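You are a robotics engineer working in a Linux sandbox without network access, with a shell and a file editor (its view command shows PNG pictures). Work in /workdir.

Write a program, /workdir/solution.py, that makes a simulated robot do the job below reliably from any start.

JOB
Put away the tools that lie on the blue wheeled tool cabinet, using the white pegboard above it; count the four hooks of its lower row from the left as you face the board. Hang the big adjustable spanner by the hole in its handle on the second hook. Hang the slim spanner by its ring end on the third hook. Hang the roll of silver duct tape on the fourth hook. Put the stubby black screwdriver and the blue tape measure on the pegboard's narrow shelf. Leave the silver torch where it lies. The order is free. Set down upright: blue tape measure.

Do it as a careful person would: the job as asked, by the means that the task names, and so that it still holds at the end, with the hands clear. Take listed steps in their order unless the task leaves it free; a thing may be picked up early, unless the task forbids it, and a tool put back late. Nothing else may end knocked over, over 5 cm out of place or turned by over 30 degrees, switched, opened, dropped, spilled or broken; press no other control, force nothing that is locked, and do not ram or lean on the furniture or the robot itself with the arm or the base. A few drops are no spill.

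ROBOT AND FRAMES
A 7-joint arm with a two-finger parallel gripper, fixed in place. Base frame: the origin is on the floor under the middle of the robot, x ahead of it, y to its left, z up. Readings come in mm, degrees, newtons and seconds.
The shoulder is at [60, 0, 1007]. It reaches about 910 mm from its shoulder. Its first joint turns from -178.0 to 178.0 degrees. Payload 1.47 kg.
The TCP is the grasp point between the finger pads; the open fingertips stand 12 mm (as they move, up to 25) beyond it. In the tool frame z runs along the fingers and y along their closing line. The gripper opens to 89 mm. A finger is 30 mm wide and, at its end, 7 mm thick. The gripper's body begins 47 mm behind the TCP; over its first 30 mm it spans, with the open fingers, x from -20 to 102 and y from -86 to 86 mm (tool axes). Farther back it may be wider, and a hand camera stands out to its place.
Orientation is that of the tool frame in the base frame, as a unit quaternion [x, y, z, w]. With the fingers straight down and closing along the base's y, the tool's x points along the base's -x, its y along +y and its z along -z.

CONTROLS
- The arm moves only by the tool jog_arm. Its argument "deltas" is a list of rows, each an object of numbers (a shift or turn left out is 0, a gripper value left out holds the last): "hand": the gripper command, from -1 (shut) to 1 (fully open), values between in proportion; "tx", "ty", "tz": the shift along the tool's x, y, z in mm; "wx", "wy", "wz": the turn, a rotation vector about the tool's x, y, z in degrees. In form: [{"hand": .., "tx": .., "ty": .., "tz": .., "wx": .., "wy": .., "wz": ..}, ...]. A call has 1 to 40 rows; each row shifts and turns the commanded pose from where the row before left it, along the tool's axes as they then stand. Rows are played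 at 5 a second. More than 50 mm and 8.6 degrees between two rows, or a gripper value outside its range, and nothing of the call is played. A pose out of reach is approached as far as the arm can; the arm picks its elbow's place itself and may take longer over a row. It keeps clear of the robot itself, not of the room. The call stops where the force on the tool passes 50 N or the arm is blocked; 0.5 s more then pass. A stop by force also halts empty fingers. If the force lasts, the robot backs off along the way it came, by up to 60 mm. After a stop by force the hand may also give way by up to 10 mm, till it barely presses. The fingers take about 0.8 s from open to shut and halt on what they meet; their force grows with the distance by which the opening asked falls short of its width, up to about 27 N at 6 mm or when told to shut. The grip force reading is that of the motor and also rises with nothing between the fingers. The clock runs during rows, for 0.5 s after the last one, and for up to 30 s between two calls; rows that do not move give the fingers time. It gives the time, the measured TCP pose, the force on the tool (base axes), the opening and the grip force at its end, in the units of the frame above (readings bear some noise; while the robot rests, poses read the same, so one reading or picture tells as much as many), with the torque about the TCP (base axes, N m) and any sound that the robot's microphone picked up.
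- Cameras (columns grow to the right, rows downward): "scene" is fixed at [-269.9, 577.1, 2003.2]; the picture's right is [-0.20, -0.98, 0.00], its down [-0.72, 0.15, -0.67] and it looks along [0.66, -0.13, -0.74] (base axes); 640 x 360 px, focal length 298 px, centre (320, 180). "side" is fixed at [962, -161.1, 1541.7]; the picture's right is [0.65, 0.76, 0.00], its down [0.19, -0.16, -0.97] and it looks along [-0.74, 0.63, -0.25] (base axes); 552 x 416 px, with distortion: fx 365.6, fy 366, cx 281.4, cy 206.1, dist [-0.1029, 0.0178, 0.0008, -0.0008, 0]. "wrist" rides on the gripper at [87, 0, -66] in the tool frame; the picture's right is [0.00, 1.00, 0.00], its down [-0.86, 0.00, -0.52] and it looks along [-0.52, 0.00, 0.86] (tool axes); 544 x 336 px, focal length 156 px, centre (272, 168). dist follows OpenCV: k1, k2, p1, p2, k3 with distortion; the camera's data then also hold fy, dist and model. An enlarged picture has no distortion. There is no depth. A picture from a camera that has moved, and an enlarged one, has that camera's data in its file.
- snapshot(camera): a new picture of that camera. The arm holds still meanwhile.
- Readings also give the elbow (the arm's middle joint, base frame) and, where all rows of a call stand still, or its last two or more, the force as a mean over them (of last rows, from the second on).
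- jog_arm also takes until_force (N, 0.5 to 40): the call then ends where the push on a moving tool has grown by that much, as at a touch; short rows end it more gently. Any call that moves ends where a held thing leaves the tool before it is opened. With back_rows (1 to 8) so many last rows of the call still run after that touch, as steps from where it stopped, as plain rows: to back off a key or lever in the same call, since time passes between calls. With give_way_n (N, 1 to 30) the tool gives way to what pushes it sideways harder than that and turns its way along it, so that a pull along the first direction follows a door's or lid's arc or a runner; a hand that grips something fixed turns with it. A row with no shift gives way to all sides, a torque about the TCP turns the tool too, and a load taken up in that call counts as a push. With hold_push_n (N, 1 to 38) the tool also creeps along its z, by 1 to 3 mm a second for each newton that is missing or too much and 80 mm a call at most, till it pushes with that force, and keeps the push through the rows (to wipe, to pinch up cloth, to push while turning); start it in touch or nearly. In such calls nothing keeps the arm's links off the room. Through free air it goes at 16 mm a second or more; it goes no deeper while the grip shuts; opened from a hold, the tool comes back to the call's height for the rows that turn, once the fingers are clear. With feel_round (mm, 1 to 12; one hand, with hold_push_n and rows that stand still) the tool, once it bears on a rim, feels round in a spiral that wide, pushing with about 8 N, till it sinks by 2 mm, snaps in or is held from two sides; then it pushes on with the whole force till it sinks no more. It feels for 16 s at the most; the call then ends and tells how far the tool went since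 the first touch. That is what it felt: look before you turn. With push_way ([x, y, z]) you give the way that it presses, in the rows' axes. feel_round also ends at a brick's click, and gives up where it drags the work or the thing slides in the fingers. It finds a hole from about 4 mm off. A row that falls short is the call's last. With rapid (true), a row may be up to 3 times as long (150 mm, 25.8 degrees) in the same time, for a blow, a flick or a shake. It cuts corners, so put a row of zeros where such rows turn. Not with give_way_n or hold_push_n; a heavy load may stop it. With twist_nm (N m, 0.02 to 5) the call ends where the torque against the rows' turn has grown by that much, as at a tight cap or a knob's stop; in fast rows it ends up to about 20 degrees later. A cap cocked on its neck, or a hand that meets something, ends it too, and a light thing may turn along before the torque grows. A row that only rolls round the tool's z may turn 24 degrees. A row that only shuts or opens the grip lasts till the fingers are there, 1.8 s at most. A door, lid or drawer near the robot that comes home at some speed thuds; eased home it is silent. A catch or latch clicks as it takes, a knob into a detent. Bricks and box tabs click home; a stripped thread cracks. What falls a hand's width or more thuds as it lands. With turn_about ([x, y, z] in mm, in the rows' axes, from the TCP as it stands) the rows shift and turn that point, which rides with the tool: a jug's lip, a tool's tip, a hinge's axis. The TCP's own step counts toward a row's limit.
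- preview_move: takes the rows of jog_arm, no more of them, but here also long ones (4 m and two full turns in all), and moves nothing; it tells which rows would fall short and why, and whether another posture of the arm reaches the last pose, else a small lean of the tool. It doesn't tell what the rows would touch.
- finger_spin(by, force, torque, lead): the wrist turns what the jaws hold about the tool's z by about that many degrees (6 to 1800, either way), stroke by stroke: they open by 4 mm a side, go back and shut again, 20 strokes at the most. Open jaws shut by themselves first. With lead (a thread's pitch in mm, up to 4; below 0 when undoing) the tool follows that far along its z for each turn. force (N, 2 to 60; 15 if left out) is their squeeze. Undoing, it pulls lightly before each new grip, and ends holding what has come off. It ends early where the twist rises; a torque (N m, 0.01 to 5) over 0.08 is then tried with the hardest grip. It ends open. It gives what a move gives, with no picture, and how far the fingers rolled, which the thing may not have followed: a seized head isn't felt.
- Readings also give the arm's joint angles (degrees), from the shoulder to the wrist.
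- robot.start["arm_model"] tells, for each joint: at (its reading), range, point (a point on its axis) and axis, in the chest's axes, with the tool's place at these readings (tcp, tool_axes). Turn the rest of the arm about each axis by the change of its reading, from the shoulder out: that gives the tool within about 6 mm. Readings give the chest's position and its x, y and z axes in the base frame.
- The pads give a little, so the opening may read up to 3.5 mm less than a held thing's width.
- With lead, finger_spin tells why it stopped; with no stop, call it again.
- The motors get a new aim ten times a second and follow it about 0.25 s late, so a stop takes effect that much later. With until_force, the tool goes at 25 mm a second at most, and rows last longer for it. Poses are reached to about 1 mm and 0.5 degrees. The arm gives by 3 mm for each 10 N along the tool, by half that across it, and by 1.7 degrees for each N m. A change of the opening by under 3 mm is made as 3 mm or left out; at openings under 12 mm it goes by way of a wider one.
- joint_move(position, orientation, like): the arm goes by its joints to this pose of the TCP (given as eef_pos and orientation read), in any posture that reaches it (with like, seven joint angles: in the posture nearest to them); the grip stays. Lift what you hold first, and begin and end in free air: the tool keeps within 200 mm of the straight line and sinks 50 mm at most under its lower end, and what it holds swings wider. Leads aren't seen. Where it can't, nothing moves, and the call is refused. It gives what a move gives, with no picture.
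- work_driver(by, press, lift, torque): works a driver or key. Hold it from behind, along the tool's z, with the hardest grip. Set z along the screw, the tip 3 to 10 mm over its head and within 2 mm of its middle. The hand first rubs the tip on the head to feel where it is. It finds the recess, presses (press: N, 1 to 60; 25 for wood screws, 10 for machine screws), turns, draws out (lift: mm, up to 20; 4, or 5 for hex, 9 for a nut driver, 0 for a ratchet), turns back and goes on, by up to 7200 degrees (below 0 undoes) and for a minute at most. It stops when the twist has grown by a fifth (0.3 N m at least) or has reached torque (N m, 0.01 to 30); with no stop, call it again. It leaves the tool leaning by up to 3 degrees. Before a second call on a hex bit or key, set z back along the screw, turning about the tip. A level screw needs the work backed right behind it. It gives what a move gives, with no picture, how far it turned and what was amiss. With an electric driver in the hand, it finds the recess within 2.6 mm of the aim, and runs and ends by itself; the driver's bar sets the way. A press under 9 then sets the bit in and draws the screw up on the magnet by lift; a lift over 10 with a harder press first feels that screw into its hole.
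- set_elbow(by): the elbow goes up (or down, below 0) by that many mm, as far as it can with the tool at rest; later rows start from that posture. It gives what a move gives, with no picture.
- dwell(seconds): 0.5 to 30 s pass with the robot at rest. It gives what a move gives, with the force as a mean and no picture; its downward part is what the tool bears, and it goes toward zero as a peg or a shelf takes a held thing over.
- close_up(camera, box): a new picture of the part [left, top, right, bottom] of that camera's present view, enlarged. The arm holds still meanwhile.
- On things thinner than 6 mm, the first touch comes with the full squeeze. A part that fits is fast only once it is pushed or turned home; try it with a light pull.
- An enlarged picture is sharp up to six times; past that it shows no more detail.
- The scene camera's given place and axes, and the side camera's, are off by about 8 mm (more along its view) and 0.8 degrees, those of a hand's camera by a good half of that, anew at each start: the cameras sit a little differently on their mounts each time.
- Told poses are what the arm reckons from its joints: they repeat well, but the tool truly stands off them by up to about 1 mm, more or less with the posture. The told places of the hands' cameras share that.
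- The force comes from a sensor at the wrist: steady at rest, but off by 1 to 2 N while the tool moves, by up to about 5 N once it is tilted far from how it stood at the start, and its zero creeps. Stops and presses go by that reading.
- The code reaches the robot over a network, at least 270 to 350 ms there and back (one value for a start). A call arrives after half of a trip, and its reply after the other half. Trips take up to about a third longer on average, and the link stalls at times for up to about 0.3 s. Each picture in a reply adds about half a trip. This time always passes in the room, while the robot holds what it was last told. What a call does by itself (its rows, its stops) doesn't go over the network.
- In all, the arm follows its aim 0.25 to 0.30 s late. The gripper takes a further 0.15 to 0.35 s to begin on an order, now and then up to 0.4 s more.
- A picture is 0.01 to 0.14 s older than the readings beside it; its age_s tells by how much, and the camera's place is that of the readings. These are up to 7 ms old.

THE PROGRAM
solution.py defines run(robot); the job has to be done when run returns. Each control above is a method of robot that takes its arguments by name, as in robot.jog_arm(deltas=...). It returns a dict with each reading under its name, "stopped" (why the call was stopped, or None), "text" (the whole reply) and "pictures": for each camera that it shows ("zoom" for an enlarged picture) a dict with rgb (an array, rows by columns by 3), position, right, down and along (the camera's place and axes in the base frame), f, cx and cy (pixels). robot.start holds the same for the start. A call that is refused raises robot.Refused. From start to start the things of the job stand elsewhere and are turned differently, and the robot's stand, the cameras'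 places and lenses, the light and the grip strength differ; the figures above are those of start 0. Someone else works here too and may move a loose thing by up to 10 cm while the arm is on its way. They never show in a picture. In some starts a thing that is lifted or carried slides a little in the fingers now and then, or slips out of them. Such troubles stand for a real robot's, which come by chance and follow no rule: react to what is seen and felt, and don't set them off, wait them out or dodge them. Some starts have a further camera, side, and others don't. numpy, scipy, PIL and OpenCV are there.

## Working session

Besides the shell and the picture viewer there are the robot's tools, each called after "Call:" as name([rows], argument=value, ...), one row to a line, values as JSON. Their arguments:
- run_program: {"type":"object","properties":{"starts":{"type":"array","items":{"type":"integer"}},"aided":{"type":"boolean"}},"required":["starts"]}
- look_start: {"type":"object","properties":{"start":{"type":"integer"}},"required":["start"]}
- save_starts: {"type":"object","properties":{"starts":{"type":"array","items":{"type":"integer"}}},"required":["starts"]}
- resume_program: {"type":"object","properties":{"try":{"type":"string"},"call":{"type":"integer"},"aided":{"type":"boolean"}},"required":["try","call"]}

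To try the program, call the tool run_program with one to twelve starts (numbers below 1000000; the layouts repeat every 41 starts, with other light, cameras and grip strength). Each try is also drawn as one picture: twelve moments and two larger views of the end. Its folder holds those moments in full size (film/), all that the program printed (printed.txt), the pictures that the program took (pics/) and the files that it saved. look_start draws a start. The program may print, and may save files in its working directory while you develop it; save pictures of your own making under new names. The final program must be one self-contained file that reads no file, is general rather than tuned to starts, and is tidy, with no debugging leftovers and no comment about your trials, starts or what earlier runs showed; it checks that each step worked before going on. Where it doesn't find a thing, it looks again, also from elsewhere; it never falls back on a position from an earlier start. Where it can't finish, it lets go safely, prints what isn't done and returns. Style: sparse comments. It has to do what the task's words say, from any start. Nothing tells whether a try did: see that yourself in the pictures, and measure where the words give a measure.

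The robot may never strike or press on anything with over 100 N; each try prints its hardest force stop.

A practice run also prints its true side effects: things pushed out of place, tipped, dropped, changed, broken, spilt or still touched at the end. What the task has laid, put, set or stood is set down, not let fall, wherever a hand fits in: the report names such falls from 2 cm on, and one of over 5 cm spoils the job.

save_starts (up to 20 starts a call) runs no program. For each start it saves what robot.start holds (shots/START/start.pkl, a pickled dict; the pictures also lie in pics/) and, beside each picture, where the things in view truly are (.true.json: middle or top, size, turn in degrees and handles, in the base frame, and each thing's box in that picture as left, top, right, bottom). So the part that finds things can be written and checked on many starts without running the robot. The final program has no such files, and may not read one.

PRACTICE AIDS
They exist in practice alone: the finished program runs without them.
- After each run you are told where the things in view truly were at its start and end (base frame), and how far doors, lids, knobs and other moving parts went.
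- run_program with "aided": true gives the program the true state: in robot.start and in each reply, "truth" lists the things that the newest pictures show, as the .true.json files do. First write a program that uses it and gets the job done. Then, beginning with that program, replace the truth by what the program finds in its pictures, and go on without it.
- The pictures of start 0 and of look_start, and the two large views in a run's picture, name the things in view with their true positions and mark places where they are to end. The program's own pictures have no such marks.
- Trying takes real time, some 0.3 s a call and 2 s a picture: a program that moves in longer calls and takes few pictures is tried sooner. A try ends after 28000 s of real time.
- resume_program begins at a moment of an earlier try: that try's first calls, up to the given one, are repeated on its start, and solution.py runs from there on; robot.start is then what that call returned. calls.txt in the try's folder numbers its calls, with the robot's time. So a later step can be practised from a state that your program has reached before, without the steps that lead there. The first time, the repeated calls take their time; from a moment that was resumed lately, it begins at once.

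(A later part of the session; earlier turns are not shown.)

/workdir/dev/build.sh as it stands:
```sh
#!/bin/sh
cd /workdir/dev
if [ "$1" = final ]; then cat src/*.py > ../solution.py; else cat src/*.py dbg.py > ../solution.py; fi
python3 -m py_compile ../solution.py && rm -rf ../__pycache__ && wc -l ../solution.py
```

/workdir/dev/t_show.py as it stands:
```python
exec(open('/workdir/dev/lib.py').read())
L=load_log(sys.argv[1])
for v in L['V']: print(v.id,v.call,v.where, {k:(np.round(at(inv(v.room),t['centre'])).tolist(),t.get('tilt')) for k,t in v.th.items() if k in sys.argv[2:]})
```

```bash
cd /workdir/dev; cat src/40_things.py src/50_find.py
```

```text
# ---------------------------------------------------------------- the things

Grip = namedtuple("Grip", "pose width opening cost final")


def hand_at(point, closing, approach):
    return frame(point, axes(approach, np.cross(closing, approach)))


def low_grip(x, floor, reach, width, lean, side):
    """A grip across a lying thing at x, with the fingertips' lowest corner on the floor given."""
    a = np.radians(lean)
    hand = hand_at((0, 0, 0), side * Y, (-np.sin(a), 0, -np.cos(a)))
    ahead = np.clip(reach / np.tan(2 * a), -15, 15) if lean else 0
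    corner = 15 * np.sign(hand[2, 0]) if lean else 0
    return frame((x + ahead, 0, floor)) @ hand @ frame((corner, 0, -finger_tip(width)))


def both_sides(points, heights, count):
    return np.vstack([wall(side, heights, count, BRIGHT) for side in (points, np.array(points)[::-1] * (1, -1))])


def hook_bend(hook):
    return hook + (0, -HOOK_REACH, 0)


def onto_shelf(pose):
    return [frame((0, -90, 55)) @ pose, frame((0, 0, 32)) @ pose, pose]


class Thing:
    """A tool's shape in its own frame, and where it was last seen.

    give is how it may shift and turn in the fingers, sags how far it may sink in them,
    and leeway how it may settle once it is let go. balked lists the hand poses that did not get it.
    """
    handy, symmetric, overhang = 0, False, -4
    give, sags = (7, 0.6, 7, 0.7, 10, 0.7), [0]

    def __init__(self):
        self.pose, self.placed, self.tries, self.balked = None, False, 0, []

    @property
    def telltale(self):
        """The part to look at while it is held."""
        return self.balls[:, :3]

    @property
    def middle(self):
        return self.edges[:, :3].mean(0)

    def outlines(self):
        return [type(self).edges]

    def rests(self):
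        """The ways it may rest on the mat, before any shift or yaw."""
        return [frame((0, 0, MAT + self.height))]

    def blocks(self):
        found = []
        yaw = heading(self.pose[:, 0] if abs(self.pose[2, 0]) < 0.7 else self.pose[:, 1])
        for low, high, corner in self.boxes:
            points = moved(turn(2, -yaw) @ self.pose, grid(*zip(low, high)))
            part = block(points.min(0), points.max(0))
            part[:3], part[6], part[7] = spin(2, yaw) @ part[:3], yaw, corner * (self.pose[2, 2] > 0.9)
            found.append(part)
        return found


class Spanner(Thing):
    """Its frame lies in the hole, with x along the handle."""
    telltale = np.array([(-8, 0, 0), (55, 0, 0)])
    leeway, overhang = (1.5, 1.5, 4, 4, 3, 2), 15

    def outlines(self):
        return [type(self).edges, mirrored(type(self).edges)]

    def grips(self):
        return [Grip(low_grip(self.balance + shift, 0.5 - self.height, 5, self.width, lean, side), self.width, opening,
                     abs(lean - 20) * 1.5 + abs(shift) * 3 + (42 - opening) * 2, side > 0)
                for lean in range(-30, 51, 10) for shift in (0, -12, 10, -24) for side in (1, -1)
                for opening in (self.width + 22, self.width + 10)]

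    def goals(self, hooks):
        """From where it shows against the mat: over the hook's tip, round the bend and down the shank."""
        bend = hook_bend(hooks[self.hook])
        found = []
        for tilt in (58, 50, 42):
            stations = [(bend + (0, -180, -125), 95), (bend + TIP_WAY * (TIP_LENGTH + 22), tilt), (bend + TIP_WAY * 7, tilt),
                        (bend + (0, 0, 1), 34), (bend + (0, 8, 0), self.end[1] + 3), (bend + (0, self.end[0], -1), self.end[1])]
            found.append(([frame(p, spin(0, -a) @ axes(-Y, -Z)) for p, a in stations], (58 - tilt) * 4))
        return found


class BigSpanner(Spanner):
    name, hook = "adjustable spanner", 1
    height, width, balance, play, end = 4.5, 22.0, 101.0, 3.2, (9, 13)
    boxes = [((-12, -13, -4.5), (135, 13, 5), 0), ((128, -29, -4.5), (196, 27, 11), 15)]
    balls = np.array([(x, 0, 0, 12) for x in range(0, 130, 18)]
                     + [(x, y, 3, 12) for x in (145, 165, 184) for y in (-17, 0, 15)], float)
    edges = np.vstack([
        wall(arc(5.5, 360, 0), (3.5, 3.5), 4, BRIGHT), wall(arc(11.7, 90, 270), (2.5, 0), 4, BRIGHT),
        both_sides([(0, -11.5), (30, -10.9), (60, -10.5), (90, -10.5), (108, -11.3), (124, -13.3)], (2.5, 0), 8),
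        wall([(139.5, -17.3), (153.5, -22.3), (161.5, -27.3), (171.5, -28.3), (190.5, -13.3)], (9, 2), 3, BRIGHT),
        wall([(190.5, -13.3), (165.5, -3.3), (168.5, 6.7), (195.5, -1.3)], (9, 9), 2, BRIGHT),
        wall([(195.5, 2), (188.5, 16.7), (183.5, 20.7), (160.5, 26.7), (141.5, 23.7), (133.5, 20.7)], (9, 2), 4, BRIGHT)])


class SlimSpanner(Spanner):
    name, hook = "slim spanner", 2
    height, width, balance, play, end = 4.0, 13.0, 82.0, 4.7, (20, 3)
    boxes = [((-11, -11, -4), (140, 11, 5), 0), ((133, -15, -4), (165, 15, 5), 10)]
    balls = np.array([(x, 0, 0, 11) for x in range(0, 140, 17)] + [(150, 0, 0, 15)], float)
    edges = np.vstack([
        wall(arc(7, 360, 0), (4, 4), 4, BRIGHT), wall(arc(10.8, 50, 310), (4, 2), 5, BRIGHT),
        both_sides([(12, -7.5), (20, -6.8), (45, -6.6), (90, -7.2), (118, -8), (134, -9.8)], (1, 0), 8),
        wall([(140, -11), (149, -14.5), (157, -13), (163, -6)], (2, 0), 2, BRIGHT),
        wall([(162, -3.5), (149, -6), (145, 0), (147, 6), (159, 10)], (2, 2), 2, BRIGHT),
        wall([(158, 13), (150, 15.5), (142, 14.5), (136, 10.5)], (2, 0), 2, BRIGHT)])


class DuctTape(Thing):
    name, hook, height, symmetric = "duct tape", 3, 24.0, True
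    give, leeway = (7, 0.6, 7, 8, 10, 3), (3, 3, 4, 4, 4, 0)
    boxes = [((-58, -58, -24), (58, 58, 24), 58)]
    balls = np.array([(*(spin(2, a) @ (47, 0, z)), 14) for a in range(0, 360, 24) for z in (-12, 12)])
    edges = np.vstack([wall(arc(57.5, 0, 360), (-24, 24), 12, BRIGHT), wall(arc(38.5, 360, 0), (24, 24), 10, BRIGHT, 1)])

    def grips(self):
        found = []
        for around, lean, side in grid(range(0, 360, 15), range(-40, 41, 10), (1, -1)):
            approach = spin(0, lean) @ -Z
            hand = hand_at(np.array([46.5, 0, 12]) - approach * (8 + abs(lean) / 6), side * X, approach)
            found.append(Grip(turn(2, around) @ hand, 22, 48, abs(lean) * 4, abs(lean) <= 20))
        return found

    def goals(self, hooks):
        x, _, z = hooks[self.hook]
        found = []
        for roll in range(0, 360, 15):
            R = spin(0, 90) @ spin(2, roll)
            found.append(([frame((x, y, z + up), R) for y, up in ((-150, 5), (-72, 5), (-56, -16), (-56, -34))], 0))
        return found


class ShelfThing(Thing):
    leeway = (7, 7, 2, 1, 3, 10)

    def goals(self, hooks):
        """Places on the shelf, clear of where the spanners hang."""
        found = []
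        for yaw in self.shelf_yaws:
            balls = carried(turn(2, yaw), self.balls)
            low, high = (balls[:, :2] - balls[:, 3:]).min(0), (balls[:, :2] + balls[:, 3:]).max(0)
            for x, y in grid((0, -35, 35, -205, 205), (0, -8, 8)):
                play = (SHELF_DEPTH - high[1] + low[1]) / 2 - abs(y)
                aside = min(abs(x - hooks[n][0]) for n in (1, 2)) - (high[0] - low[0]) / 2
                if play > 2 and aside > 35:
                    cost = max(14 - play, 0) * self.fussy + abs(y) + max(55 - aside, 0) * 2 + (abs(x) > 100) * self.outer
                    for roll, pitch in self.cants:
                        R = spin(2, yaw) @ spin(1, pitch) @ spin(0, roll)
                        T = frame((*((x, SHELF_Y + y) - (low + high) / 2), SHELF_Z + self.height), R)
                        found.append((onto_shelf(T), cost + 2 * abs(roll) + 3 * abs(pitch)))
        return found


class Screwdriver(ShelfThing):
    name, height, fussy, outer, handy = "screwdriver", 16.5, 5, 30, 180
    shelf_yaws = [side * a + b for a in (20, 32, 42, 48, 53) for side in (1, -1) for b in (0, 180)]
    cants = grid((0, -13, 13), (0, -8, 8))
    boxes = [((-22, -18, -16.5), (36, 18, 17), 5), ((30, -4, -4), (73, 4, 4), 0)]
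    balls = np.array([(-7, 0, 0, 16.5), (6, 0, 0, 16.5), (22, 0, 0, 14), (45, 0, 0, 4), (58, 0, 0, 4), (69, 0, 0, 3)], float)
    body = np.vstack([lathe([(-18, 16), (-10, 17.5), (8, 17.5), (21, 13.5), (29, 14.5)], 4, BLACK),
                      lathe([(58, 2.8), (66, 2.3)], 1, BLACK), wall([(32, -10), (32, 10)], (9, 0), 1, BLACK),
                      wall([(-20, 10), (-22, 0), (-20, -10)], (8, -8), 2, BLACK)])
    edges = np.vstack([body, lathe([(35, 2.8), (55, 2.8)], 3, BRIGHT)])

    def outlines(self):
        """Its blade may stick out over the cabinet's rim."""
        return super().outlines() + [np.vstack([self.body, lathe([(35, 2.8), (55, 2.8)], 3, PALE)])]

    def grips(self):
        square = [Grip(low_grip(2, 6.5 - self.height, 10, 35, lean, side), 35, opening, abs(lean) * 0.3 + (62 - opening) * 3, True)
                  for lean in range(-70, 71, 10) for side in (1, -1) for opening in (62, 48)]
        return square + [Grip(turn(0, roll) @ low_grip(2, -6.5, 6.5, 35, lean, side), 35, 47, 150 + abs(lean), False)
                         for roll, lean, side in grid((-18, 18), range(-30, 31, 15), (1, -1))]

    def goals(self, hooks):
        """Where the hand has no room to lean aside, the blade may lie on the shelf's lip."""
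        return super().goals(hooks) + [(onto_shelf(frame((x, -35, SHELF_Z + self.height + 1), spin(2, yaw) @ spin(1, pitch))), 250 + pitch)
                                       for x, yaw, pitch in grid((0, -35, 35, -205, 205), (-70, -90, -110), (0, 6))]


class TapeMeasure(ShelfThing):
    name, height, fussy, outer = "tape measure", 33.5, 10, 0
    shelf_yaws, cants = range(0, 360, 10), [(0, 0)]
    give, sags = (3.5, 0.6, 3.5, 0.7, 6, 0.7), [0, 10, 20, 30]
    boxes = [((-36, -16, -33.5), (36, 16, 33.5), 3)]
    balls = np.array([(x, y, z, 9) for x, z in ((-27, -24), (0, -24), (27, -24), (-26, 2), (26, 2), (-15, 20), (15, 20))
                      for y in (-7, 7)], float)
    flank = np.vstack([wall([(35.5, -32), (35, -12), *arc(34.8, 0, 180, (-0.3, -0.3)), (-35, -32), (35.5, -32)], (-15.5, 15.5), 14, ANY, 1),
                       wall(arc(26.5, 0, 360, (-1.5, 1.8)), (16, 19), 9, BLUE, -1)])
    label_side = placed(turn(0, 90), np.vstack([flank, label(oblong(-21.5, 17.5, -10.7, 13), 17.5, 4, DARK)]))
    clip_side = mirrored(placed(turn(0, 90), np.vstack([flank, label(oblong(-11, 11, -18, 27.3), 20, 4, BRIGHT)])))
    button = placed(frame((-1.5, 0, 0)) @ turn(1, 41.5), wall(arc(1, 0, 360) * (10, 8.5), (35.2, 37.5), 4, BLUE, -1))
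    edges = np.vstack([label_side, clip_side, button, crest(-0.3, -0.3, 34.8, 1, -1), crest(-0.3, -0.3, 34.8, -1, 1),
                       crest(34.5, -31, 1.5, 1, 1), crest(-34, -31, 1.5, -1, -1)])

    def rests(self):
        return super().rests() + [frame((0, 0, MAT + 16), spin(2, a) @ spin(0, a)) for a in (90, -90)]

    def grips(self):
        """By its flanks; the grips off its middle or across it only serve to move it or stand it up."""
        found = []
        for lean, side in grid(range(-90, 91, 10), (1, -1)):
            approach = spin(1, lean) @ -Z
            found += [Grip(hand_at(up * Z - 8 * approach, side * Y, approach), 30, opening,
                           abs(lean) * 0.3 + (60 - opening) * 3 + 2 * up, True) for opening in (60, 46) for up in (0, 11)]
            found += [Grip(hand_at((x, 0, up) - 8 * approach, side * Y, approach), 30, 46, 200, False)
                      for x, up in ((-15, 0), (15, 0), (-11, 13), (11, 13), (0, 19))]
            approach = spin(0, lean / 2) @ -Z
            found.append(Grip(hand_at(-5 * Z - 3 * approach, side * X, approach), 71, OPEN, 70, False))
        for rest, (yaw, x, width) in product(self.rests()[1:], ((0, -6, 71), (90, 0, 68))):
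            found += [Grip(inv(rest) @ turn(2, yaw) @ low_grip(x, MAT + floor, 10, width, lean, side), width, OPEN, 60 + 5 * floor, False)
                      for lean, side, floor in grid(range(-70, 71, 10), (1, -1), (3, 13))]
        return found


class Torch(Thing):
    name, height = "torch", 22.0
    boxes = [((-84, -17, -22), (35, 17, 17), 0), ((30, -23, -22), (84, 23, 23), 0)]
    edges = np.vstack([lathe([(-80, 15), (22, 15), (46, 22), (80, 22)], 8, BRIGHT),
                       wall([(-83, 10), (-83, -10)], (9, 0), 1, BRIGHT), wall([(83, -14), (83, 14)], (15, 0), 1, BRIGHT)])


# ---------------------------------------------------------------- finding things

SCALE = 2.0


def mat_map(views, cabinet, height):
    """How bright all the views agree that it is at a height over the cabinet."""
    half, layers = CABINET + 16, []
    for view in views:
        tones, seen = view.flat(cabinet @ frame((0, 0, height)), half, SCALE, view.tones(1))
        if seen.sum() > 500:
            value = (tones[..., 0] - np.percentile(tones[..., 0][seen], 30)) * (tones[..., 1] < 0.2)
            layers.append(np.where(seen, np.clip((value - 0.3) / 0.45, 0, 1), np.nan))
    return np.nan_to_num(np.fmin.reduce(layers + [np.full(seen.shape, np.nan)]), nan=0.3).astype(np.float32)


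def peaks(score, count):
    tops = np.argwhere(score == ndimage.maximum_filter(score, 13))
    return tops[np.argsort(-score[tuple(tops.T)])[:count]]


def bright_seeds(edges, rest, views, cabinet):
    """Likely poses of a thing with bright parts, by sliding its outline over the mat."""
    edges = placed(rest, edges[edges[:, 16] == BRIGHT])
    bright = np.max([mat_map(views, cabinet, edges[:, 2:6:3].max(1).mean() + d) for d in (-8, -4, 0, 4)], 0)
    bright = cv2.GaussianBlur(bright, (0, 0), 0.7)
    middle = edges[:, :3].mean(0) * (1, 1, 0)
    spots = np.vstack([edges[:, :3] - middle + (edges[:, 12:13] + d) * edges[:, 9:12] for d in (-2.5, 3.5)])
    size, yaws, scores = int(np.linalg.norm(spots[:, :2], axis=1).max() / SCALE) + 2, np.arange(0, 360, 4), []
    for yaw in yaws:
        cells = np.round(spots @ spin(2, yaw)[:2].T / SCALE).astype(int) + size
        kernel = np.zeros((2 * size + 1,) * 2, np.float32)
        np.add.at(kernel, (cells[:, 1], cells[:, 0]), np.repeat([1, -1], len(edges)))
        scores.append(cv2.filter2D(bright, -1, kernel, borderType=cv2.BORDER_REPLICATE))
    scores = np.array(scores)
    found = []
    for row, column in peaks(scores.max(0), 5):
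        for flip in (0, 180):
            spot = np.array([column, row]) * SCALE - CABINET - 16
            found.append(cabinet @ frame((*spot, 0), spin(2, yaws[scores[:, row, column].argmax()] + flip)) @ frame(-middle) @ rest)
    return found


def blue_seeds(edges, rest, views, cabinet):
    """Likely poses of a thing with blue parts, from the blue that is not the cabinet's rim."""
    found = []
    for view in views:
        pixels = np.argwhere(view.tones(1)[..., 1] * view.free > 0.13)[:, ::-1]
        low, high = (view.hits(pixels, z, cabinet) for z in (MAT + RIM_HEIGHT / 2, MAT + 38))
        keep = (np.abs((np.abs(low) - CABINET).max(1) + 5) > 16) & (np.abs(high) < CABINET + 10).all(1)
        found.append((high[keep], np.full(keep.sum(), 1 / view.f ** 2)))
    spots, weights = (np.concatenate(part) for part in zip(*found))
    counts = np.histogram2d(*spots.T, [np.arange(-h - 12, h + 13, 4) for h in CABINET], weights=weights)[0]
    seeds = []
    for cell in peaks(ndimage.gaussian_filter(counts, 4), 3):
        yaw, x, y = grid(range(0, 360, 12), range(-28, 29, 4), range(-28, 29, 4)).T
        poses = cabinet @ frame(np.c_[np.c_[x, y] + cell * 4 - CABINET - 10, 0 * x], spin(2, yaw)) @ rest
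        near = sorted(views, key=lambda v: -agreement(edges, poses[:1], [v], 3, True)[1] * v.f)[:3]
        for sector in np.split(poses, 6):
            seeds.append(sector[agreement(edges[::2][:len(edges) // 8 * 4], sector, near, 3.5, True)[0].argmax()])
    return seeds


def rim_seeds(edges, rest, views, cabinet):
    """Likely poses of a thing that points out over the rim."""
    poses = []
    for side in range(4):
        out, length = np.roll(CABINET, side)
        y, yaw, back = grid(np.arange(15 - length, length - 14, 5), range(-60, 61, 12), (26, 34, 42, 50)).T
        crossing = frame(np.outer(y, Y) + (out - RIM_WIDTH / 2) * X, spin(2, yaw))
        poses.append(cabinet @ turn(2, 90 * side) @ crossing @ frame(np.outer(-back, X)) @ rest)
    poses = np.concatenate(poses)
    score = np.concatenate([np.multiply(*agreement(edges, part, views, 3, True)) for part in np.array_split(poses, 40)])
    return list(poses[np.argsort(-score)[:8]])


def on_mat(edges, pose, views, spread=4.0, tilt=0.0):
    """The best fit near a pose, sliding and turning on the mat; with tilt it may also be propped up."""
    pivot = frame(at(pose, edges[:, :3].mean(0)))
    views = [v for v in views if agreement(edges, pose[None], [v], 3, True)[1] > 0.1]
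    if not views:
        return Sighting(pose, 0, 0)
    return settle(edges, frame(1.5 * tilt * Z) @ pose, views, (spread, spread, tilt, tilt, tilt, spread), True, pivot,
                  crowd=int(40 * spread + 300 * tilt), trust=0.001 * tilt)


def merit(seen):
    return seen.score * np.minimum(0.4 + 0.7 * seen.sight, 1)


def search(thing, views, cabinet):
    """The best sighting of a thing anywhere on the mat, and the edges it shows."""
    def is_inside(pose):
        return (np.abs(at(inv(cabinet) @ pose, thing.middle)[:2]) < CABINET + thing.overhang).all()

    def rank(found):
        return merit(found[0]) * is_inside(found[0].pose)

    found = [(Sighting(frame(), 0, 0), thing.edges)]
    for edges, rest in product(thing.outlines(), thing.rests()):
        kinds = edges[:, 16]
        sow = blue_seeds if BLUE in kinds else bright_seeds if BRIGHT in kinds else rim_seeds
        seeds = list(filter(is_inside, sow(edges, rest, views, cabinet)))
        rough = merit(Sighting(None, *agreement(edges, np.array(seeds), views, 3, True))) if seeds else np.zeros(0)
        found += [(on_mat(edges, seeds[n], views), edges) for n in np.argsort(-rough)[:4] if rough[n] > 0.6 * rough.max()]
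        found.sort(key=rank, reverse=True)
        if rank(found[0]) > 0.62 and not isinstance(thing, Spanner):
            break
    if isinstance(thing, Spanner) and rank(found[0]) < 0.75:
        propped = max(((on_mat(edges, seen.pose, views, tilt=4), edges) for seen, edges in found[:3]), key=rank)
        if rank(propped) > rank(found[0]) + 0.08:
            return propped
    return found[0]


def cleared(views, thing, others, cabinet):
    """The views with other things blanked out and, for a bright thing, all but the cabinet's top."""
    views = [copy.copy(view) for view in views]
    for view in views:
        view.free, view.blurred = view.free.copy(), {}
        for other in others:
            _, pixels, seen = outline(other.edges, other.pose[None], view, 3)
            if (seen > 0).mean() > 0.3:
                cv2.fillConvexPoly(view.free, cv2.convexHull(np.clip(pixels[seen > 0], -3000, 3000).astype(np.int32)), 0)
        if (thing.edges[:, 16] == BRIGHT).all():
            spots = view.hits(np.argwhere(view.free > -1)[:, ::-1], MAT + RIM_HEIGHT, cabinet)
            view.free *= (np.abs(spots) < CABINET).all(1).reshape(view.free.shape)
    return views


def hook_edges(prongs, reach):
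    """A hook's frame lies on the board, level with its bend."""
    parts = []
    for x in prongs:
        bend = np.array([x, -reach, 0])
        parts += [rod((x, -10, (10 - reach) * 0.07), bend, 2.3, 5), rod(bend + 2 * TIP_WAY, bend + TIP_LENGTH * TIP_WAY, 2.3, 3)]
    return np.vstack(parts)


HOOK_ROW = np.vstack([hook_edges(HOOK_XS[1:3], HOOK_REACH), hook_edges(HOOK_XS[3] + np.array([-11.5, 11.5]), HOOK_REACH + 11)])
RIM = np.vstack([wall(oblong(-1, 1, -1, 1)[::way] * (CABINET - inset), (MAT + RIM_HEIGHT, MAT), 40, BLUE)
                 for way, inset in ((1, 0), (-1, RIM_WIDTH))])


def find_hook_row(views, hole):
    """The middle of the lower row, from its three free hooks and the lattice they sit in; also a score."""
    x, z = hole + (PEG_PITCH / 2, HOOK_RISE)
    cells = grid(range(-3, 4), [0], range(-4, 5)) + np.round(np.array([-x, 0, SHELF_Z + 190 - z]) / PEG_PITCH)
    tries = cells * PEG_PITCH + (x, 0, z)
    score = agreement(HOOK_ROW, frame(tries), views, 2, True)[0]
    return tries[score.argmax()], score.max()
```

```bash
cd /workdir/dev; cat src/60_plan.py src/65_scout.py; cat dbg.py
```

```text
# ---------------------------------------------------------------- planning

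LET_GO = 13
SHELF_TOP = block((-268, -94, SHELF_Z - 9), (268, 0, SHELF_Z))
Plan = namedtuple("Plan", "cost grip postures goal")
Move = namedtuple("Move", "cost thing plan kind")
HOME, TURN, SLIDE = "home", "turn", "slide"


def board_blocks(hooks):
    z = hooks[1][2]
    blocks = [block((-2000, 18, 0), (2000, 500, 3000)), block((-455, 0, 1118), (455, 100, 1800)),
              block((-268, -94, SHELF_Z - 9), (268, 0, SHELF_Z - 7)), block((-268, -96, SHELF_Z - 9), (268, -91, SHELF_Z + 15)),
              block((-455, -125, z + 90), (455, 0, 1800)), block((165, -75, z - 65), (228, 0, 1800)),
              block((-428, -98, z - 110), (-308, 0, z + 25))]
    for (x, _, z), half, reach in zip(hooks[1:], (3, 3, 14), (84, 84, 96)):
        blocks += [block((x - half, -reach + 8, z - 8), (x + half, 0, z + 3)),
                   block((x - half, -reach, z), (x + half, 12 - reach, z + 20))]
    return blocks


def cabinet_blocks(cabinet):
    """The mat comes first."""
    x, y = CABINET
    blocks = [block((-x, -y, 0), (x, y, MAT)), block((-x, -y - 60, 0), (x + 70, y, MAT - 25))]
    for s in (-1, 1):
        blocks += [block((s * (x - 4) - 4, -y, 0), (s * (x - 4) + 4, y, MAT + RIM_HEIGHT)),
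                   block((-x, s * (y - 4) - 4, 0), (x, s * (y - 4) + 4, MAT + RIM_HEIGHT))]
    for part in blocks:
        part[:3], part[6] = at(cabinet, part[:3]), heading(cabinet[:, 0])
    return blocks


def under_shelf(hand):
    return np.clip(hand[1, 3] + 110, 0, 70)


def stand_off(hand):
    """A pose before a grip, with the fingers above anything on the mat."""
    back = hand @ frame((0, 0, -65 - 0.6 * under_shelf(hand)))
    tips = moved(back, [(-15, 0, 25), (15, 0, 25)])[:, 2].min()
    return frame((0, 0, max(MAT + 85 - tips, 10))) @ back


def lifting(hand):
    """The way up with a thing: off the mat first, then back and over the others."""
    return [frame((0, 0, 25)) @ hand, frame((*(-65 * hand[:2, 2] - (0, under_shelf(hand))), 82)) @ hand]


def lowest(hand, balls):
    return (moved(hand, balls[:, :3])[..., 2] - 1.25 * balls[:, 3]).min(-1)


def tightness(gap):
    return np.where(gap > 1.5, 400 / (np.maximum(gap, 0) + 1) + np.clip(14 - gap, 0, None) * 3, np.inf)


def sweep(poses, balls, blocks):
    """The least gap along each of several paths."""
    poses = np.asarray(poses)
    spots = carried(poses, balls)
    spots = np.concatenate([spots, (spots[..., 1:, :, :] + spots[..., :-1, :, :]) / 2], -3)
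    return gaps(spots, blocks).min((-1, -2))


class Planner:
    """Chooses a grip that suits both the place where a thing lies and the one it goes to."""

    def __init__(self, robot):
        self.arm = Arm(robot)
        self.cabinet = frame((0, CABINET_Y, 0))
        self.hooks = np.outer(HOOK_XS, X) + (SHELF_Z + 190) * Z
        self.things = [BigSpanner(), SlimSpanner(), DuctTape(), Torch(), TapeMeasure(), Screwdriver()]

    def loose(self, but=None):
        return [b for t in self.things if t is not but and t.pose is not None for b in t.blocks()]

    def blocks(self, but=None):
        return cabinet_blocks(self.cabinet) + board_blocks(self.hooks) + self.loose(but)

    def in_reach(self, poses):
        wrist = at(self.arm.room @ np.asarray(poses), (0, 0, -WRIST[2]))
        return (np.linalg.norm(wrist - SHOULDER, axis=-1) < 715).all(-1)

    def picks(self, thing, pose):
        """The grips that fit where the thing lies, with their costs."""
        blocks, found = self.blocks(thing), []
        for grip in thing.grips():
            hand = pose @ grip.pose
            if abs(hand[2, 1]) > 0.4 or hand[2, 2] > -0.3:
                continue
            path, balls = [stand_off(hand), hand, *lifting(hand)], hand_balls(grip.opening)
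            if lowest(hand, balls) > MAT - 2 and self.in_reach(path) and sweep([hand], hand_balls(grip.width), blocks[1:]) > 0:
                brush = sweep(path[2:] @ inv(grip.pose), thing.balls, blocks) < 0
                balks = sum(max(apart(hand, T)) < 35 for T in thing.balked)
                found.append((grip.cost + tightness(sweep(path, balls, blocks[1:])) + 150 * brush + 100 * balks, grip))
        return sorted((f for f in found if np.isfinite(f[0])), key=lambda f: f[0])

    def mat_goals(self, thing):
        """Free places on the mat, at best with the thing upright and in line with the robot."""
        me, found = at(inv(self.arm.room), SHOULDER)[:2], []
        middle = (thing.balls[:, :3].min(0) + thing.balls[:, :3].max(0)) / 2 * (1, 1, 0)
        for rest, (x, y, off) in product(thing.rests(), grid(range(-240, 241, 60), range(-150, 91, 40), range(-160, 181, 20))):
            spot = at(self.cabinet, (x, y, 0))
            T = frame(spot, spin(2, heading(me - spot[:2]) + thing.handy + off)) @ rest @ frame(-middle)
            if (np.abs(moved(inv(self.cabinet) @ T, thing.balls[:, :3])[:, :2]) < CABINET - 50).all():
                cost = 2 * abs(off) + 0.3 * abs(x) + 0.6 * abs(y + 30) + 400 * (1 - T[2, 2])
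                found.append(([frame((0, 0, up)) @ T for up in (85, 30, 0)], cost))
        return found

    def best_goal(self, thing, hold, width, joints, goals, bound=np.inf):
        """The best of the goals for a thing held so: its cost, its path and the postures to begin it in."""
        blocks, best = self.blocks(thing), (bound, None, None)
        paths = np.array([path for path, _ in goals])
        costs = np.array([cost for _, cost in goals], float)
        near = np.flatnonzero(self.in_reach(paths @ hold))
        hands = paths[near] @ hold
        leaving = hands[:, -1:] @ frame(np.outer((0, -30, -60), Z))
        gap = np.min([sweep(hands, hand_balls(width), blocks[1:]), sweep(leaving, hand_balls(min(width + LET_GO, OPEN)), blocks[1:]),
                      sweep(paths[near], thing.balls, self.loose(thing)) - 8], 0)
        gap[(sweep(leaving, hand_balls(width), [SHELF_TOP]) < 0) | (lowest(hands[:, -1], hand_balls(width)) < MAT - 8)] = 0
        for cost, n in sorted(zip(costs[near] + tightness(gap), near)):
            if cost >= best[0]:
                break
            first, strain = self.arm.postures(list(paths[n] @ hold), blocks, best[0] - cost)
            cost += np.min(strain + 0.6 * np.clip(np.linalg.norm(first - joints, axis=1) - 130, 0, None), initial=np.inf)
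            if cost < best[0]:
                best = (cost, list(paths[n]), (first, strain))
        return best

    def plan(self, thing, goals, final=True):
        blocks, best = self.blocks(thing), Plan(np.inf, None, None, None)
        for cost, grip in self.picks(thing, thing.pose):
            if cost >= best.cost:
                break
            if final and not grip.final:
                continue
            hand = thing.pose @ grip.pose
            first, strain = self.arm.postures([stand_off(hand), hand, lifting(hand)[1]], blocks, best.cost - cost)
            if len(first):
                cost += strain.min()
                rest, path, _ = self.best_goal(thing, grip.pose, grip.width, self.arm.nearest(first, strain), goals, best.cost - cost)
                if path:
                    best = Plan(cost + rest, grip, (first, strain), path)
        return best

    def next_move(self, thing):
        """Straight to its place, or first to a handier spot on the mat if that is much easier."""
        goals, pose = thing.goals(self.hooks), thing.pose
        direct = self.plan(thing, goals)
        if direct.cost > 340:
            first = self.plan(thing, self.mat_goals(thing), False)
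            if first.cost + 80 < direct.cost:
                thing.pose = first.goal[-1]
                cost, thing.pose = max(first.cost, min(self.plan(thing, goals).cost, 2000)) + 80, pose
                if cost < direct.cost:
                    return Move(cost, thing, first, TURN)
        return Move(direct.cost, thing, direct, HOME)

    def escapes(self, thing):
        """Shifts that bring a thing to a freer spot without running into anything, and what each gains."""
        way, length = grid(range(0, 360, 15), (40, 80, 120)).T
        shifts = frame(np.linspace(0, 1, 14)[:, None, None] * (spin(2, way) @ X) * length[:, None])
        balls = carried(shifts @ thing.pose, thing.balls)
        spots = moved(inv(self.cabinet), balls[..., :3])[..., :2]
        to_rim = (CABINET - RIM_WIDTH - np.abs(spots) - balls[..., 3:]).min(-2)
        room = np.dstack([to_rim, gaps(balls, self.loose(thing) + [SHELF_TOP]).min(-1)])
        ease = np.minimum(room, 50).sum(-1) - 0.3 * np.linalg.norm(spots.mean(-2) - (0, -30), axis=-1)
        gain = (ease[-1] - ease[0]) * (room > np.minimum(room[0], 10) - 2).all((0, 2))
        return [(shifts[-1, n], gain[n]) for n in np.argsort(-gain)[:8] if gain[n] > 20]

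    def presses(self, thing):
        """Hand poses with the shut fingertips on top of a thing, well inside the rim, and their costs."""
        tops = moved(thing.pose, thing.balls[:, :3]) + np.outer(thing.balls[:, 3] - 7, Z)
        tops = tops[(tops[:, 2] > tops[:, 2].max() - 12) & (np.abs(moved(inv(self.cabinet), tops)[:, :2]) < CABINET - 20).all(1)]
        ways = grid(range(0, 360, 20), (10, 25, 40, 52, 64), (1, -1))
        hands = frame(tops)[:, None] @ [turn(2, yaw) @ low_grip(0, 0, 0, 0, lean, side) for yaw, lean, side in ways]
        aside = np.linalg.norm((tops - at(thing.pose, thing.middle))[:, :2], axis=1)
        costs = (aside + 4 * (tops[:, 2] - MAT))[:, None] + 0.5 * ways[:, 1]
        return hands.reshape(-1, 4, 4), costs.ravel()

    def slide(self, thing):
        """A push to a freer spot, for a thing that cannot well be gripped where it lies."""
        blocks, best = self.blocks(thing), Plan(np.inf, None, None, None)
        hands, costs = self.presses(thing)
        for shift, gain in self.escapes(thing) if len(hands) else ():
            paths = np.array([[stand_off(T), T, shift @ frame(-6 * Z) @ T, stand_off(shift @ T)] for T in hands])
            possible = self.in_reach(paths) & (lowest(hands, hand_balls(0)) > MAT - 2)
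            balks = sum((np.abs(hands - T).max((1, 2)) < 20) & (np.abs(hands - T)[:, :3, :3].max((1, 2)) < 0.5) for T in thing.balked)
            total = costs - gain + 100 * balks + tightness(sweep(paths, hand_balls(0), blocks[1:])) + 1e4 * ~possible
            for n in np.argsort(total)[:25]:
                if total[n] < min(best.cost, 1000):
                    first, strain = self.arm.postures(list(paths[n]), blocks, best.cost - total[n])
                    if total[n] + np.min(strain, initial=np.inf) < best.cost:
                        grip = Grip(inv(thing.pose) @ hands[n], 0, 50, 0, False)
                        best = Plan(total[n] + strain.min(), grip, (first, strain), [shift @ thing.pose])
        return Move(600 + best.cost / 3 - 60 * len(thing.balked), thing, best, SLIDE)


# ---------------------------------------------------------------- looking round

class Scout(Planner):
    """Finds the furniture and the things with the hand's camera."""

    def __init__(self, robot):
        super().__init__(robot)
        self.eyes = Eyes(self.arm)

    @property
    def on_the_mat(self):
        return [thing for thing in self.things if not thing.placed]

    def keep_clear(self, of_board=0):
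        self.arm.blocks = self.blocks()
        self.arm.fences = [block((-350, -445, 0), (350, 0, MAT + 68)), block((-900, -of_board, 0), (900, 50, 2000))]

    def find_bearings(self):
        arm, robot = self.arm, self.arm.robot
        for attempt in range(3):
            picture = robot.snapshot(camera="scene")["pictures"]["scene"]
            cabinet, score = find_cabinet(View(picture), np.eye(4), 1300, 5.0, range(0, 180, 4))
            if score > 0.5:
                break
            arm.jog([arm.shifted(80 * Z)], until_force=10)
        else:
            raise Trouble("the cabinet was not found")
        if cabinet[:3, 1] @ cabinet[:3, 3] < 0:
            cabinet = cabinet @ turn(2, 180)
        arm.room = cabinet @ inv(self.cabinet)
        self.keep_clear(180)
        arm.reach([aimed((x, y, 1400), at(self.cabinet, MAT * Z), roll=roll)
                   for roll in (0, 180) for y in (-470, -400) for x in (0, 100, -100)])
        cabinet, score = find_cabinet(self.eyes.look(), self.cabinet, 440, 2.5, (-3, 0, 3))
        if score > 0.5:
            arm.room = arm.room @ cabinet @ inv(self.cabinet)
        for aside in (0, 35, -35):
            if self.find_board(at(inv(arm.room), SHOULDER)[0] * 0.4 + aside):
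                return
        raise Trouble("the pegboard's hooks were not found")

    def find_board(self, x):
        """Five views of the holes fix the board and the camera's mount."""
        arm, views = self.arm, []
        self.keep_clear(130)
        for across, rise, roll in ((0, 0, 0), (-90, 0, -55), (110, 0, 0), (0, 40, 55), (-110, -30, 0)):
            arm.reach([aimed((x + across, y, z + rise), (x - across * 0.4, 0, 1420 - rise), roll=roll * k, raise_by=25)
                       for k in (1, 0.7, 0.3) for y, z in ((-270, 1440), (-300, 1410), (-340, 1380))])
            views.append(self.eyes.look())
        room, mount, hole, misfit = fit_board(views, arm.room)
        if misfit > 0.9:
            return False
        for view in views:
            view.pose = inv(room) @ view.told @ mount
        middle, score = find_hook_row(views, hole)
        if score < 0.2:
            return False
        arm.room, self.eyes.mount = room @ frame(middle * X), mount
        self.hooks[:, 2] = middle[2]
        return True

    def mat_views(self, side, nearer):
        """Enlarged views of the whole mat from over one half of it."""
        eyes = [(side * x, y + nearer, z) for x, y, z in ((150, -360, 1370), (120, -400, 1350), (80, -320, 1370), (150, -300, 1370))]
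        self.keep_clear()
        self.arm.reach([aimed(eye, (side * 160, -200, MAT), up=Y, roll=roll) for roll in (0, -side * 40, side * 40) for eye in eyes])
        parts = (((-30, 337), (-440, -200)), ((-30, 337), (-240, 15)), ((-337, 30), (-440, 15)))
        return [self.eyes.look(grid(side * np.array(xs), ys, (MAT, MAT + 40))) for xs, ys in parts]

    def survey(self):
        """Find what lies on the mat, looking again from elsewhere while something is missing."""
        first = 1 if self.arm.pose[0, 3] > 0 else -1
        for nearer in (0, 90):
            views = self.mat_views(first, nearer) + self.mat_views(-first, nearer)
            rim = settle(RIM, self.cabinet, views, (5, 4, 0, 0, 0, 0.5), True, self.cabinet, (5, 1.5), 150)
            if rim.score > 0.5:
                self.cabinet = rim.pose
            found = []
            for thing in self.on_the_mat:
                seen = on_mat(thing.edges, thing.pose, cleared(views, thing, [], self.cabinet)) if thing.pose is not None else None
                thing.pose = seen.pose if seen and merit(seen) > 0.6 else None
                found += [thing] * (thing.pose is not None)
            for thing in [t for t in self.on_the_mat if t.pose is None]:
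                seen, edges = search(thing, cleared(views, thing, found, self.cabinet), self.cabinet)
                if merit(seen) > 0.48:
                    thing.pose, thing.edges = seen.pose, edges
                    found.append(thing)
            if len(found) == len(self.on_the_mat):
                return

    def others(self, thing):
        return [t for t in self.on_the_mat if t is not thing and t.pose is not None]

    def alone(self, thing, view):
        return cleared([view], thing, self.others(thing), self.cabinet)

    def sight(self, thing, view, spread=3.0):
        return on_mat(thing.edges, thing.pose, self.alone(thing, view), spread)

    def close_look(self, thing):
        return self.eyes.look(padded(moved(thing.pose, thing.balls[:, :3]), 24))

    def confirm(self, thing):
        """Make sure that a thing still lies where it was seen."""
        seen = self.sight(thing, self.close_look(thing))
        if seen.score < 0.4:
            raise Moved("it is not where it was seen")
        thing.pose = frame(seen.pose[:3, 3], (thing.pose if thing.symmetric else seen.pose)[:3, :3])

    def confirm_neighbours(self, thing):
        view = self.eyes.look()
        for other in self.others(thing):
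            if np.linalg.norm(at(other.pose, other.middle) - at(thing.pose, thing.middle)) < 280:
                seen = self.sight(other, view)
                if seen.sight > 0.5 and seen.score < 0.3:
                    raise Moved(f"the {other.name} is not where it was seen")

    def is_in_place(self, thing):
        """Whether it shows where it was let go."""
        seen = settle(thing.edges, thing.pose, [self.close_look(thing)], thing.leeway, False, thing.pose, trust=0.005)
        if seen.score > 0.4:
            thing.pose = seen.pose
        return seen.score > 0.4

    def inspect(self, thing):
        """Look from the front, and if need be from both sides, whether it is in its place."""
        spot = at(thing.pose, thing.middle)
        for aside in (0, 90, -90):
            self.keep_clear()
            self.arm.reach([aimed((spot[0] * k + aside, y, spot[2] + rise), spot, raise_by=22)
                            for k in (1, 0.8, 0.6) for y, rise in ((-260, 70), (-310, 40), (-330, 130))])
            if self.is_in_place(thing):
                return True
        return False



import sys,pickle,time,traceback
LOG={'views':[],'fits':[],'notes':[]};_spy=[None];_job=[None]
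def _where(n=2):
    names=[];f=sys._getframe(n);thing=''
    while f and f.f_code.co_name not in('work','run','_run'):
        if not f.f_code.co_name.startswith(('<','_')): names.append(f.f_code.co_name)
        if not thing and isinstance(f.f_locals.get('other',f.f_locals.get('thing')),Thing): thing=f.f_locals.get('other',f.f_locals.get('thing')).name
        f=f.f_back
    return thing,'<'.join(names)
def _note(*a):
    print('#',*a,file=_spy[0]._log,flush=True)
class Spy:
    def __init__(s,robot,log): s._r=robot;s.start=robot.start;s.Refused=robot.Refused;s._log=log;s._last=robot.start;s._n=0;s._truth=None
    def __getattr__(s,name):
        f=getattr(s._r,name)
        def call(**k):
            s._n+=1
            short={a:(np.round(b,1).tolist() if a in('position','like') else b) for a,b in k.items() if a not in('deltas','orientation')}
            if 'deltas' in k: short['rows']=len(k['deltas']);short['sum']={a:round(sum(r.get(a,0) for r in k['deltas']),1) for a in k['deltas'][0]}
            try: r=f(**k)
            except s.Refused as e:
                s._n-=1;print(name,short,'REFUSED',e,'from',s._last['joint angles'],file=s._log,flush=True);raise
            s._truth=r.get('truth')
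            w='<'.join(x for x in _where()[1].split('<') if x not in('jog','call','take'))
            if 'eef_pos' in r:
                s._last=r;extra=[l for l in r['text'].split('\n') if not l.startswith(('time','eef','orient','contact','wrist_t','width','finger_f','joint a','elbow','chest','mean','joints allow','truth'))]
                room=_job[0].arm.room if _job[0] else np.eye(4)
                print(s._n,'<'.join(w.split('<')[:2]),name,short,'->',r['time'],at(inv(room),r['eef_pos']).round(1).tolist(),np.round(r['joint angles']).astype(int).tolist(),'F',(room[:3,:3].T@r.get('mean force',r['contact_force'])).round(1).tolist(),'w',r['width'],r['stopped'],extra,file=s._log,flush=True)
            else: print(s._n,name,short,file=s._log,flush=True)
            return r
        return call
_look=Eyes.look
def _spied_look(self,*a,**k):
    v=_look(self,*a,**k);v.id=len(LOG['views']);j=_job[0]
    LOG['views'].append(dict(png=cv2.imencode('.png',v.rgb.astype(np.uint8))[1],free=cv2.imencode('.png',v.free.astype(np.uint8))[1],f=v.f,centre=v.centre,told=v.told,pose=v.pose,id=v.id,where=_where(),truth=_spy[0]._truth,room=self.arm.room,tool=self.arm.pose,width=self.arm.width,call=_spy[0]._n,hold=j.hold,hooks=j.hooks.copy(),cabinet=j.cabinet,things={t.name:(t.pose,t.placed) for t in j.things}))
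    return v
Eyes.look=_spied_look
_settle=settle
def settle(edges,start,views,spread,signed,*a,**k):
    r=_settle(edges,start,views,spread,signed,*a,**k);w=_where()
    LOG['fits'].append(dict(edges=edges,start=start,views=[getattr(v,'id',-1) for v in views],spread=spread,signed=signed,pose=r.pose,score=r.score,sight=r.sight,where=w))
    if 'search' not in w[1]: _note('fit',len(LOG['fits'])-1,w[0],'<'.join(w[1].split('<')[:3]),'view',getattr(views[0],'id',-1),f'score {r.score:.2f} sight {r.sight:.2f}',untwist(inv(start)@r.pose).round(1).tolist())
    return r
_search=search
def search(thing,views,cabinet):
    r=_search(thing,views,cabinet)
    if r[0].pose is not None: _note('search',thing.name,f'{merit(r[0]):.2f} sight {r[0].sight:.2f}',r[0].pose[:3,3].round(1).tolist(),round(heading(r[0].pose[:,0])),r[0].pose[2,:3].round(1).tolist())
    return r
_init=Job.__init__
def _spied_init(self,robot): _init(self,robot);_job[0]=self
Job.__init__=_spied_init
_choose=Job.choose
def _spied_choose(self):
    t0=time.time();m=_choose(self)
    if m: _note('move',m.thing.name,round(m.cost),m.kind,'grip z',m.plan.grip.pose[:3,2].round(2).tolist(),'w',m.plan.grip.width,m.plan.grip.opening,'goal',m.plan.goal[-1][:3,3].round().tolist(),f'{time.time()-t0:.0f}s')
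    return m
Job.choose=_spied_choose
_print=print
def print(*a,**k):
    _print(*a,**k)
    if 'file' not in k and _spy[0]: _print('!!',*a,file=_spy[0]._log,flush=True)
_run=run
def run(robot):
    _spy[0]=Spy(robot,open('spy.txt','w'));t0=time.time()
    try: _run(_spy[0])
    finally:
        pickle.dump(LOG,open('log.pkl','wb'));_note('real',round(time.time()-t0),'cpu',round(time.process_time()))
```

```bash
cd /workdir/dev; cat ../runs/026_start35/spy.txt | grep -E '^(!!|# (move|search))' | cut -c1-200; cat mkresume.py; cat ed.py; ls ../runs/026_start35 ../runs/024_start3
```

```text
# search adjustable spanner 0.57 sight 0.47 [-374.5, -18.8, 964.5] -59 [0.0, 0.0, 1.0]
# move adjustable spanner 157 home grip z [-0.5, 0.0, -0.87] w 22.0 44.0 goal [-114.0, -65.0, 1422.0] 0s
!! adjustable spanner: it slipped out of the fingers
# search adjustable spanner 0.77 sight 0.74 [-339.9, -59.5, 964.5] -62 [0.0, 0.0, 1.0]
# move adjustable spanner 133 home grip z [-0.5, 0.0, -0.87] w 22.0 32.0 goal [-114.0, -65.0, 1422.0] 1s
!! adjustable spanner: the hook does not hold it
!! adjustable spanner: it slipped out of the fingers
# search adjustable spanner 0.88 sight 0.99 [-116.1, -30.0, 964.5] -91 [0.0, 0.0, 1.0]
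# move adjustable spanner 55 home grip z [-0.5, 0.0, -0.87] w 22.0 44.0 goal [-114.0, -65.0, 1422.0] 0s
!! adjustable spanner: it slipped out of the fingers
# search adjustable spanner 0.86 sight 0.99 [-114.7, -181.9, 964.5] -89 [0.0, 0.0, 1.0]
# move adjustable spanner 58 home grip z [-0.5, 0.0, -0.87] w 22.0 44.0 goal [-114.0, -65.0, 1422.0] 1s
!! adjustable spanner: it slipped out of the fingers
# search adjustable spanner 0.87 sight 0.99 [-115.1, -189.2, 964.5] -89 [0.0, 0.0, 1.0]
# move adjustable spanner 167 home grip z [-0.5, 0.0, -0.87] w 22.0 44.0 goal [-114.0, -65.0, 1422.0] 1s
!! All five tools are put away.
# usage: mkresume.py RUN CALL [skip]  -> debug build that restores the state of the last picture before that call
exec(open('/workdir/dev/lib.py').read())
import base64,subprocess
run,call=sys.argv[1],int(sys.argv[2]);L=load_log(run)
v=[v for v in L['V'] if v.call<=call][-1];w=[u for u in L['V'] if u.call>call]
u=w[0] if w and v.where[1].startswith('mat_views') else v
mount=inv(v.told)@v.room@v.pose
start=pickle.load(open(f"/workdir/shots/{int(run.split('start')[1])%41}/start.pkl",'rb'))
S=dict(room=v.room,mount=mount,hooks=v.hooks,cabinet=u.cabinet,things=u.things,skip=len(sys.argv)>3,model=start['arm_model'])
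subprocess.run('/workdir/dev/build.sh')
open('/workdir/solution.py','a').write(f'''
import base64
_S=pickle.loads(base64.b64decode({base64.b64encode(pickle.dumps(S))!r}))
def _bearings(self):
    self.arm.room,self.eyes.mount,self.hooks,self.cabinet=_S['room'],_S['mount'],_S['hooks'],_S['cabinet']
    for t in self.things: t.pose,t.placed=_S['things'][t.name]
    if _S['skip']:
        def once(): del self.survey
        self.survey=once
Job.find_bearings=_bearings
_run2=run
def run(robot):
    robot.start.setdefault('arm_model',_S['model'])
    if 'wrist' not in robot.start.get('pictures',{{}}): robot.start['pictures']=robot.snapshot(camera='wrist')['pictures']
    _run2(robot)
''')
print({k:(None if p is None else p[:3,3].round(),d) for k,(p,d) in u.things.items()})
def sub(f,a,b,n=1):
    s=open('/workdir/dev/src/'+f).read();assert s.count(a)>=1,(f,a);assert n==0 or s.count(a)==1,('many',f,a);open('/workdir/dev/src/'+f,'w').write(s.replace(a,b))
def cut(f,a,b,new):
    s=open('/workdir/dev/src/'+f).read();i=s.index(a);j=s.index(b,i) if b else len(s);open('/workdir/dev/src/'+f,'w').write(s[:i]+new+s[j:])
../runs/024_start3:
calls.txt
film
film.png
log.pkl
pics
printed.txt
solution.py
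spy.txt

../runs/026_start35:
calls.txt
film
film.png
log.pkl
pics
printed.txt
solution.py
spy.txt
```

```bash
cd /workdir/dev; tail -32 ../runs/024_start3/solution.py | cut -c1-220; grep -n "stand\|choose" t_slide.py; cat t_slide.py; python3 t_show.py 023_start3 2>/dev/null | head -20
```

```text
_print=print
def print(*a,**k):
    _print(*a,**k)
    if 'file' not in k and _spy[0]: _print('!!',*a,file=_spy[0]._log,flush=True)
_run=run
def run(robot):
    _spy[0]=Spy(robot,open('spy.txt','w'));t0=time.time()
    try: _run(_spy[0])
    finally:
        pickle.dump(LOG,open('log.pkl','wb'));_note('real',round(time.time()-t0),'cpu',round(time.process_time()))

def _work(self):
    self.find_bearings();self.survey();arm=self.arm
    def tell(tag):
        v=self.eyes.look()
        print(tag,{t['name']:(at(inv(arm.room),t['centre']).round().tolist(),t['yaw']) for t in _spy[0]._truth if 'size' in t and t['name'] in('spanner','adjustable spanner','stubby screwdriver') and t['centre'][2]>950})
    for thing,x,top,lean in ((self.things[1],82,4,0),(self.things[0],101,4,20),(self.things[5],2,17,20),(self.things[1],82,4,35),(self.things[0],160,10,0)):
        self.survey()
        spot=at(thing.pose,(x,0,top));way=unit((np.array([0,-230,0])-spot)*(1,1,0))
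        a=np.radians(lean)
        hand=frame(spot)@hand_at((0,0,0),-X,(0,np.sin(a),-np.cos(a)))
        hand=hand@frame((15*np.sign(hand[2,0])*(lean>0),0,-finger_tip(0)))
        arm.set_width(0);self.keep_clear()
        up=frame(80*Z)@hand
        arm.travel(*arm.postures([up,hand],self.blocks()))
        tell('before '+thing.name)
        arm.jog([frame(15*Z)@hand],until_force=6)
        print('touch',arm.feel(frame(-8*Z)@hand,3,2),(arm.pose-hand)[:3,3].round(1),arm.force.round(1))
        print(arm.jog([arm.shifted(40*way)],step=3,hold_push_n=8,push_way=(-arm.pose[2,:3]).tolist()),(arm.pose-hand)[:3,3].round(1),arm.force.round(1),way.round(2))
        arm.jog([up])
        tell('after')
Job.work=_work
8:        t0=time.time();m=J.choose()
exec(open('/workdir/dev/lib.py').read())
for run in sys.argv[1:]:
    L=load_log(run+'/../'+run);v=L['V'][-1]
    J=Job(Fake(int(run.split('start')[1])%41));J.arm.room=v.room;J.cabinet=v.cabinet;J.hooks=v.hooks
    for t in J.things: t.pose,t.placed=v.things[t.name]
    if '35' in run: J.things[0].pose=frame((-375,-18,964.5),spin(2,-60))
    for k in range(8):
        t0=time.time();m=J.choose()
        if not m: break
        hand=m.thing.pose@m.plan.grip.pose
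        print(m.thing.name,m.kind,round(m.cost),round(m.plan.cost),'from',m.thing.pose[:3,3].round(),'to',m.plan.goal[-1][:3,3].round(),'hand',hand[:3,3].round(),hand[:3,2],hand[:3,0],f'{time.time()-t0:.0f}s')
        m.thing.pose=m.plan.goal[-1];m.thing.placed=m.kind==HOME
0 3 ('', 'find_bearings') {}
1 8 ('', 'find_board<find_bearings') {}
2 10 ('', 'find_board<find_bearings') {}
3 12 ('', 'find_board<find_bearings') {}
4 14 ('', 'find_board<find_bearings') {}
5 16 ('', 'find_board<find_bearings') {}
6 19 ('', 'mat_views<survey') {}
7 20 ('', 'mat_views<survey') {}
8 21 ('', 'mat_views<survey') {}
9 23 ('', 'mat_views<survey') {}
10 24 ('', 'mat_views<survey') {}
11 25 ('', 'mat_views<survey') {}
12 29 ('screwdriver', 'close_look<confirm<pick<put_away') {}
13 30 ('screwdriver', 'confirm_neighbours<pick<put_away') {}
14 32 ('screwdriver', 'close_look<pick<put_away') {}
15 37 ('screwdriver', 'check_hold<present<shelve<deliver<put_away') {}
16 43 ('screwdriver', 'close_look<is_in_place<put_away') {}
17 46 ('tape measure', 'close_look<confirm<pick<put_away') {}
18 47 ('tape measure', 'confirm_neighbours<pick<put_away') {}
19 49 ('tape measure', 'close_look<pick<put_away') {}
```

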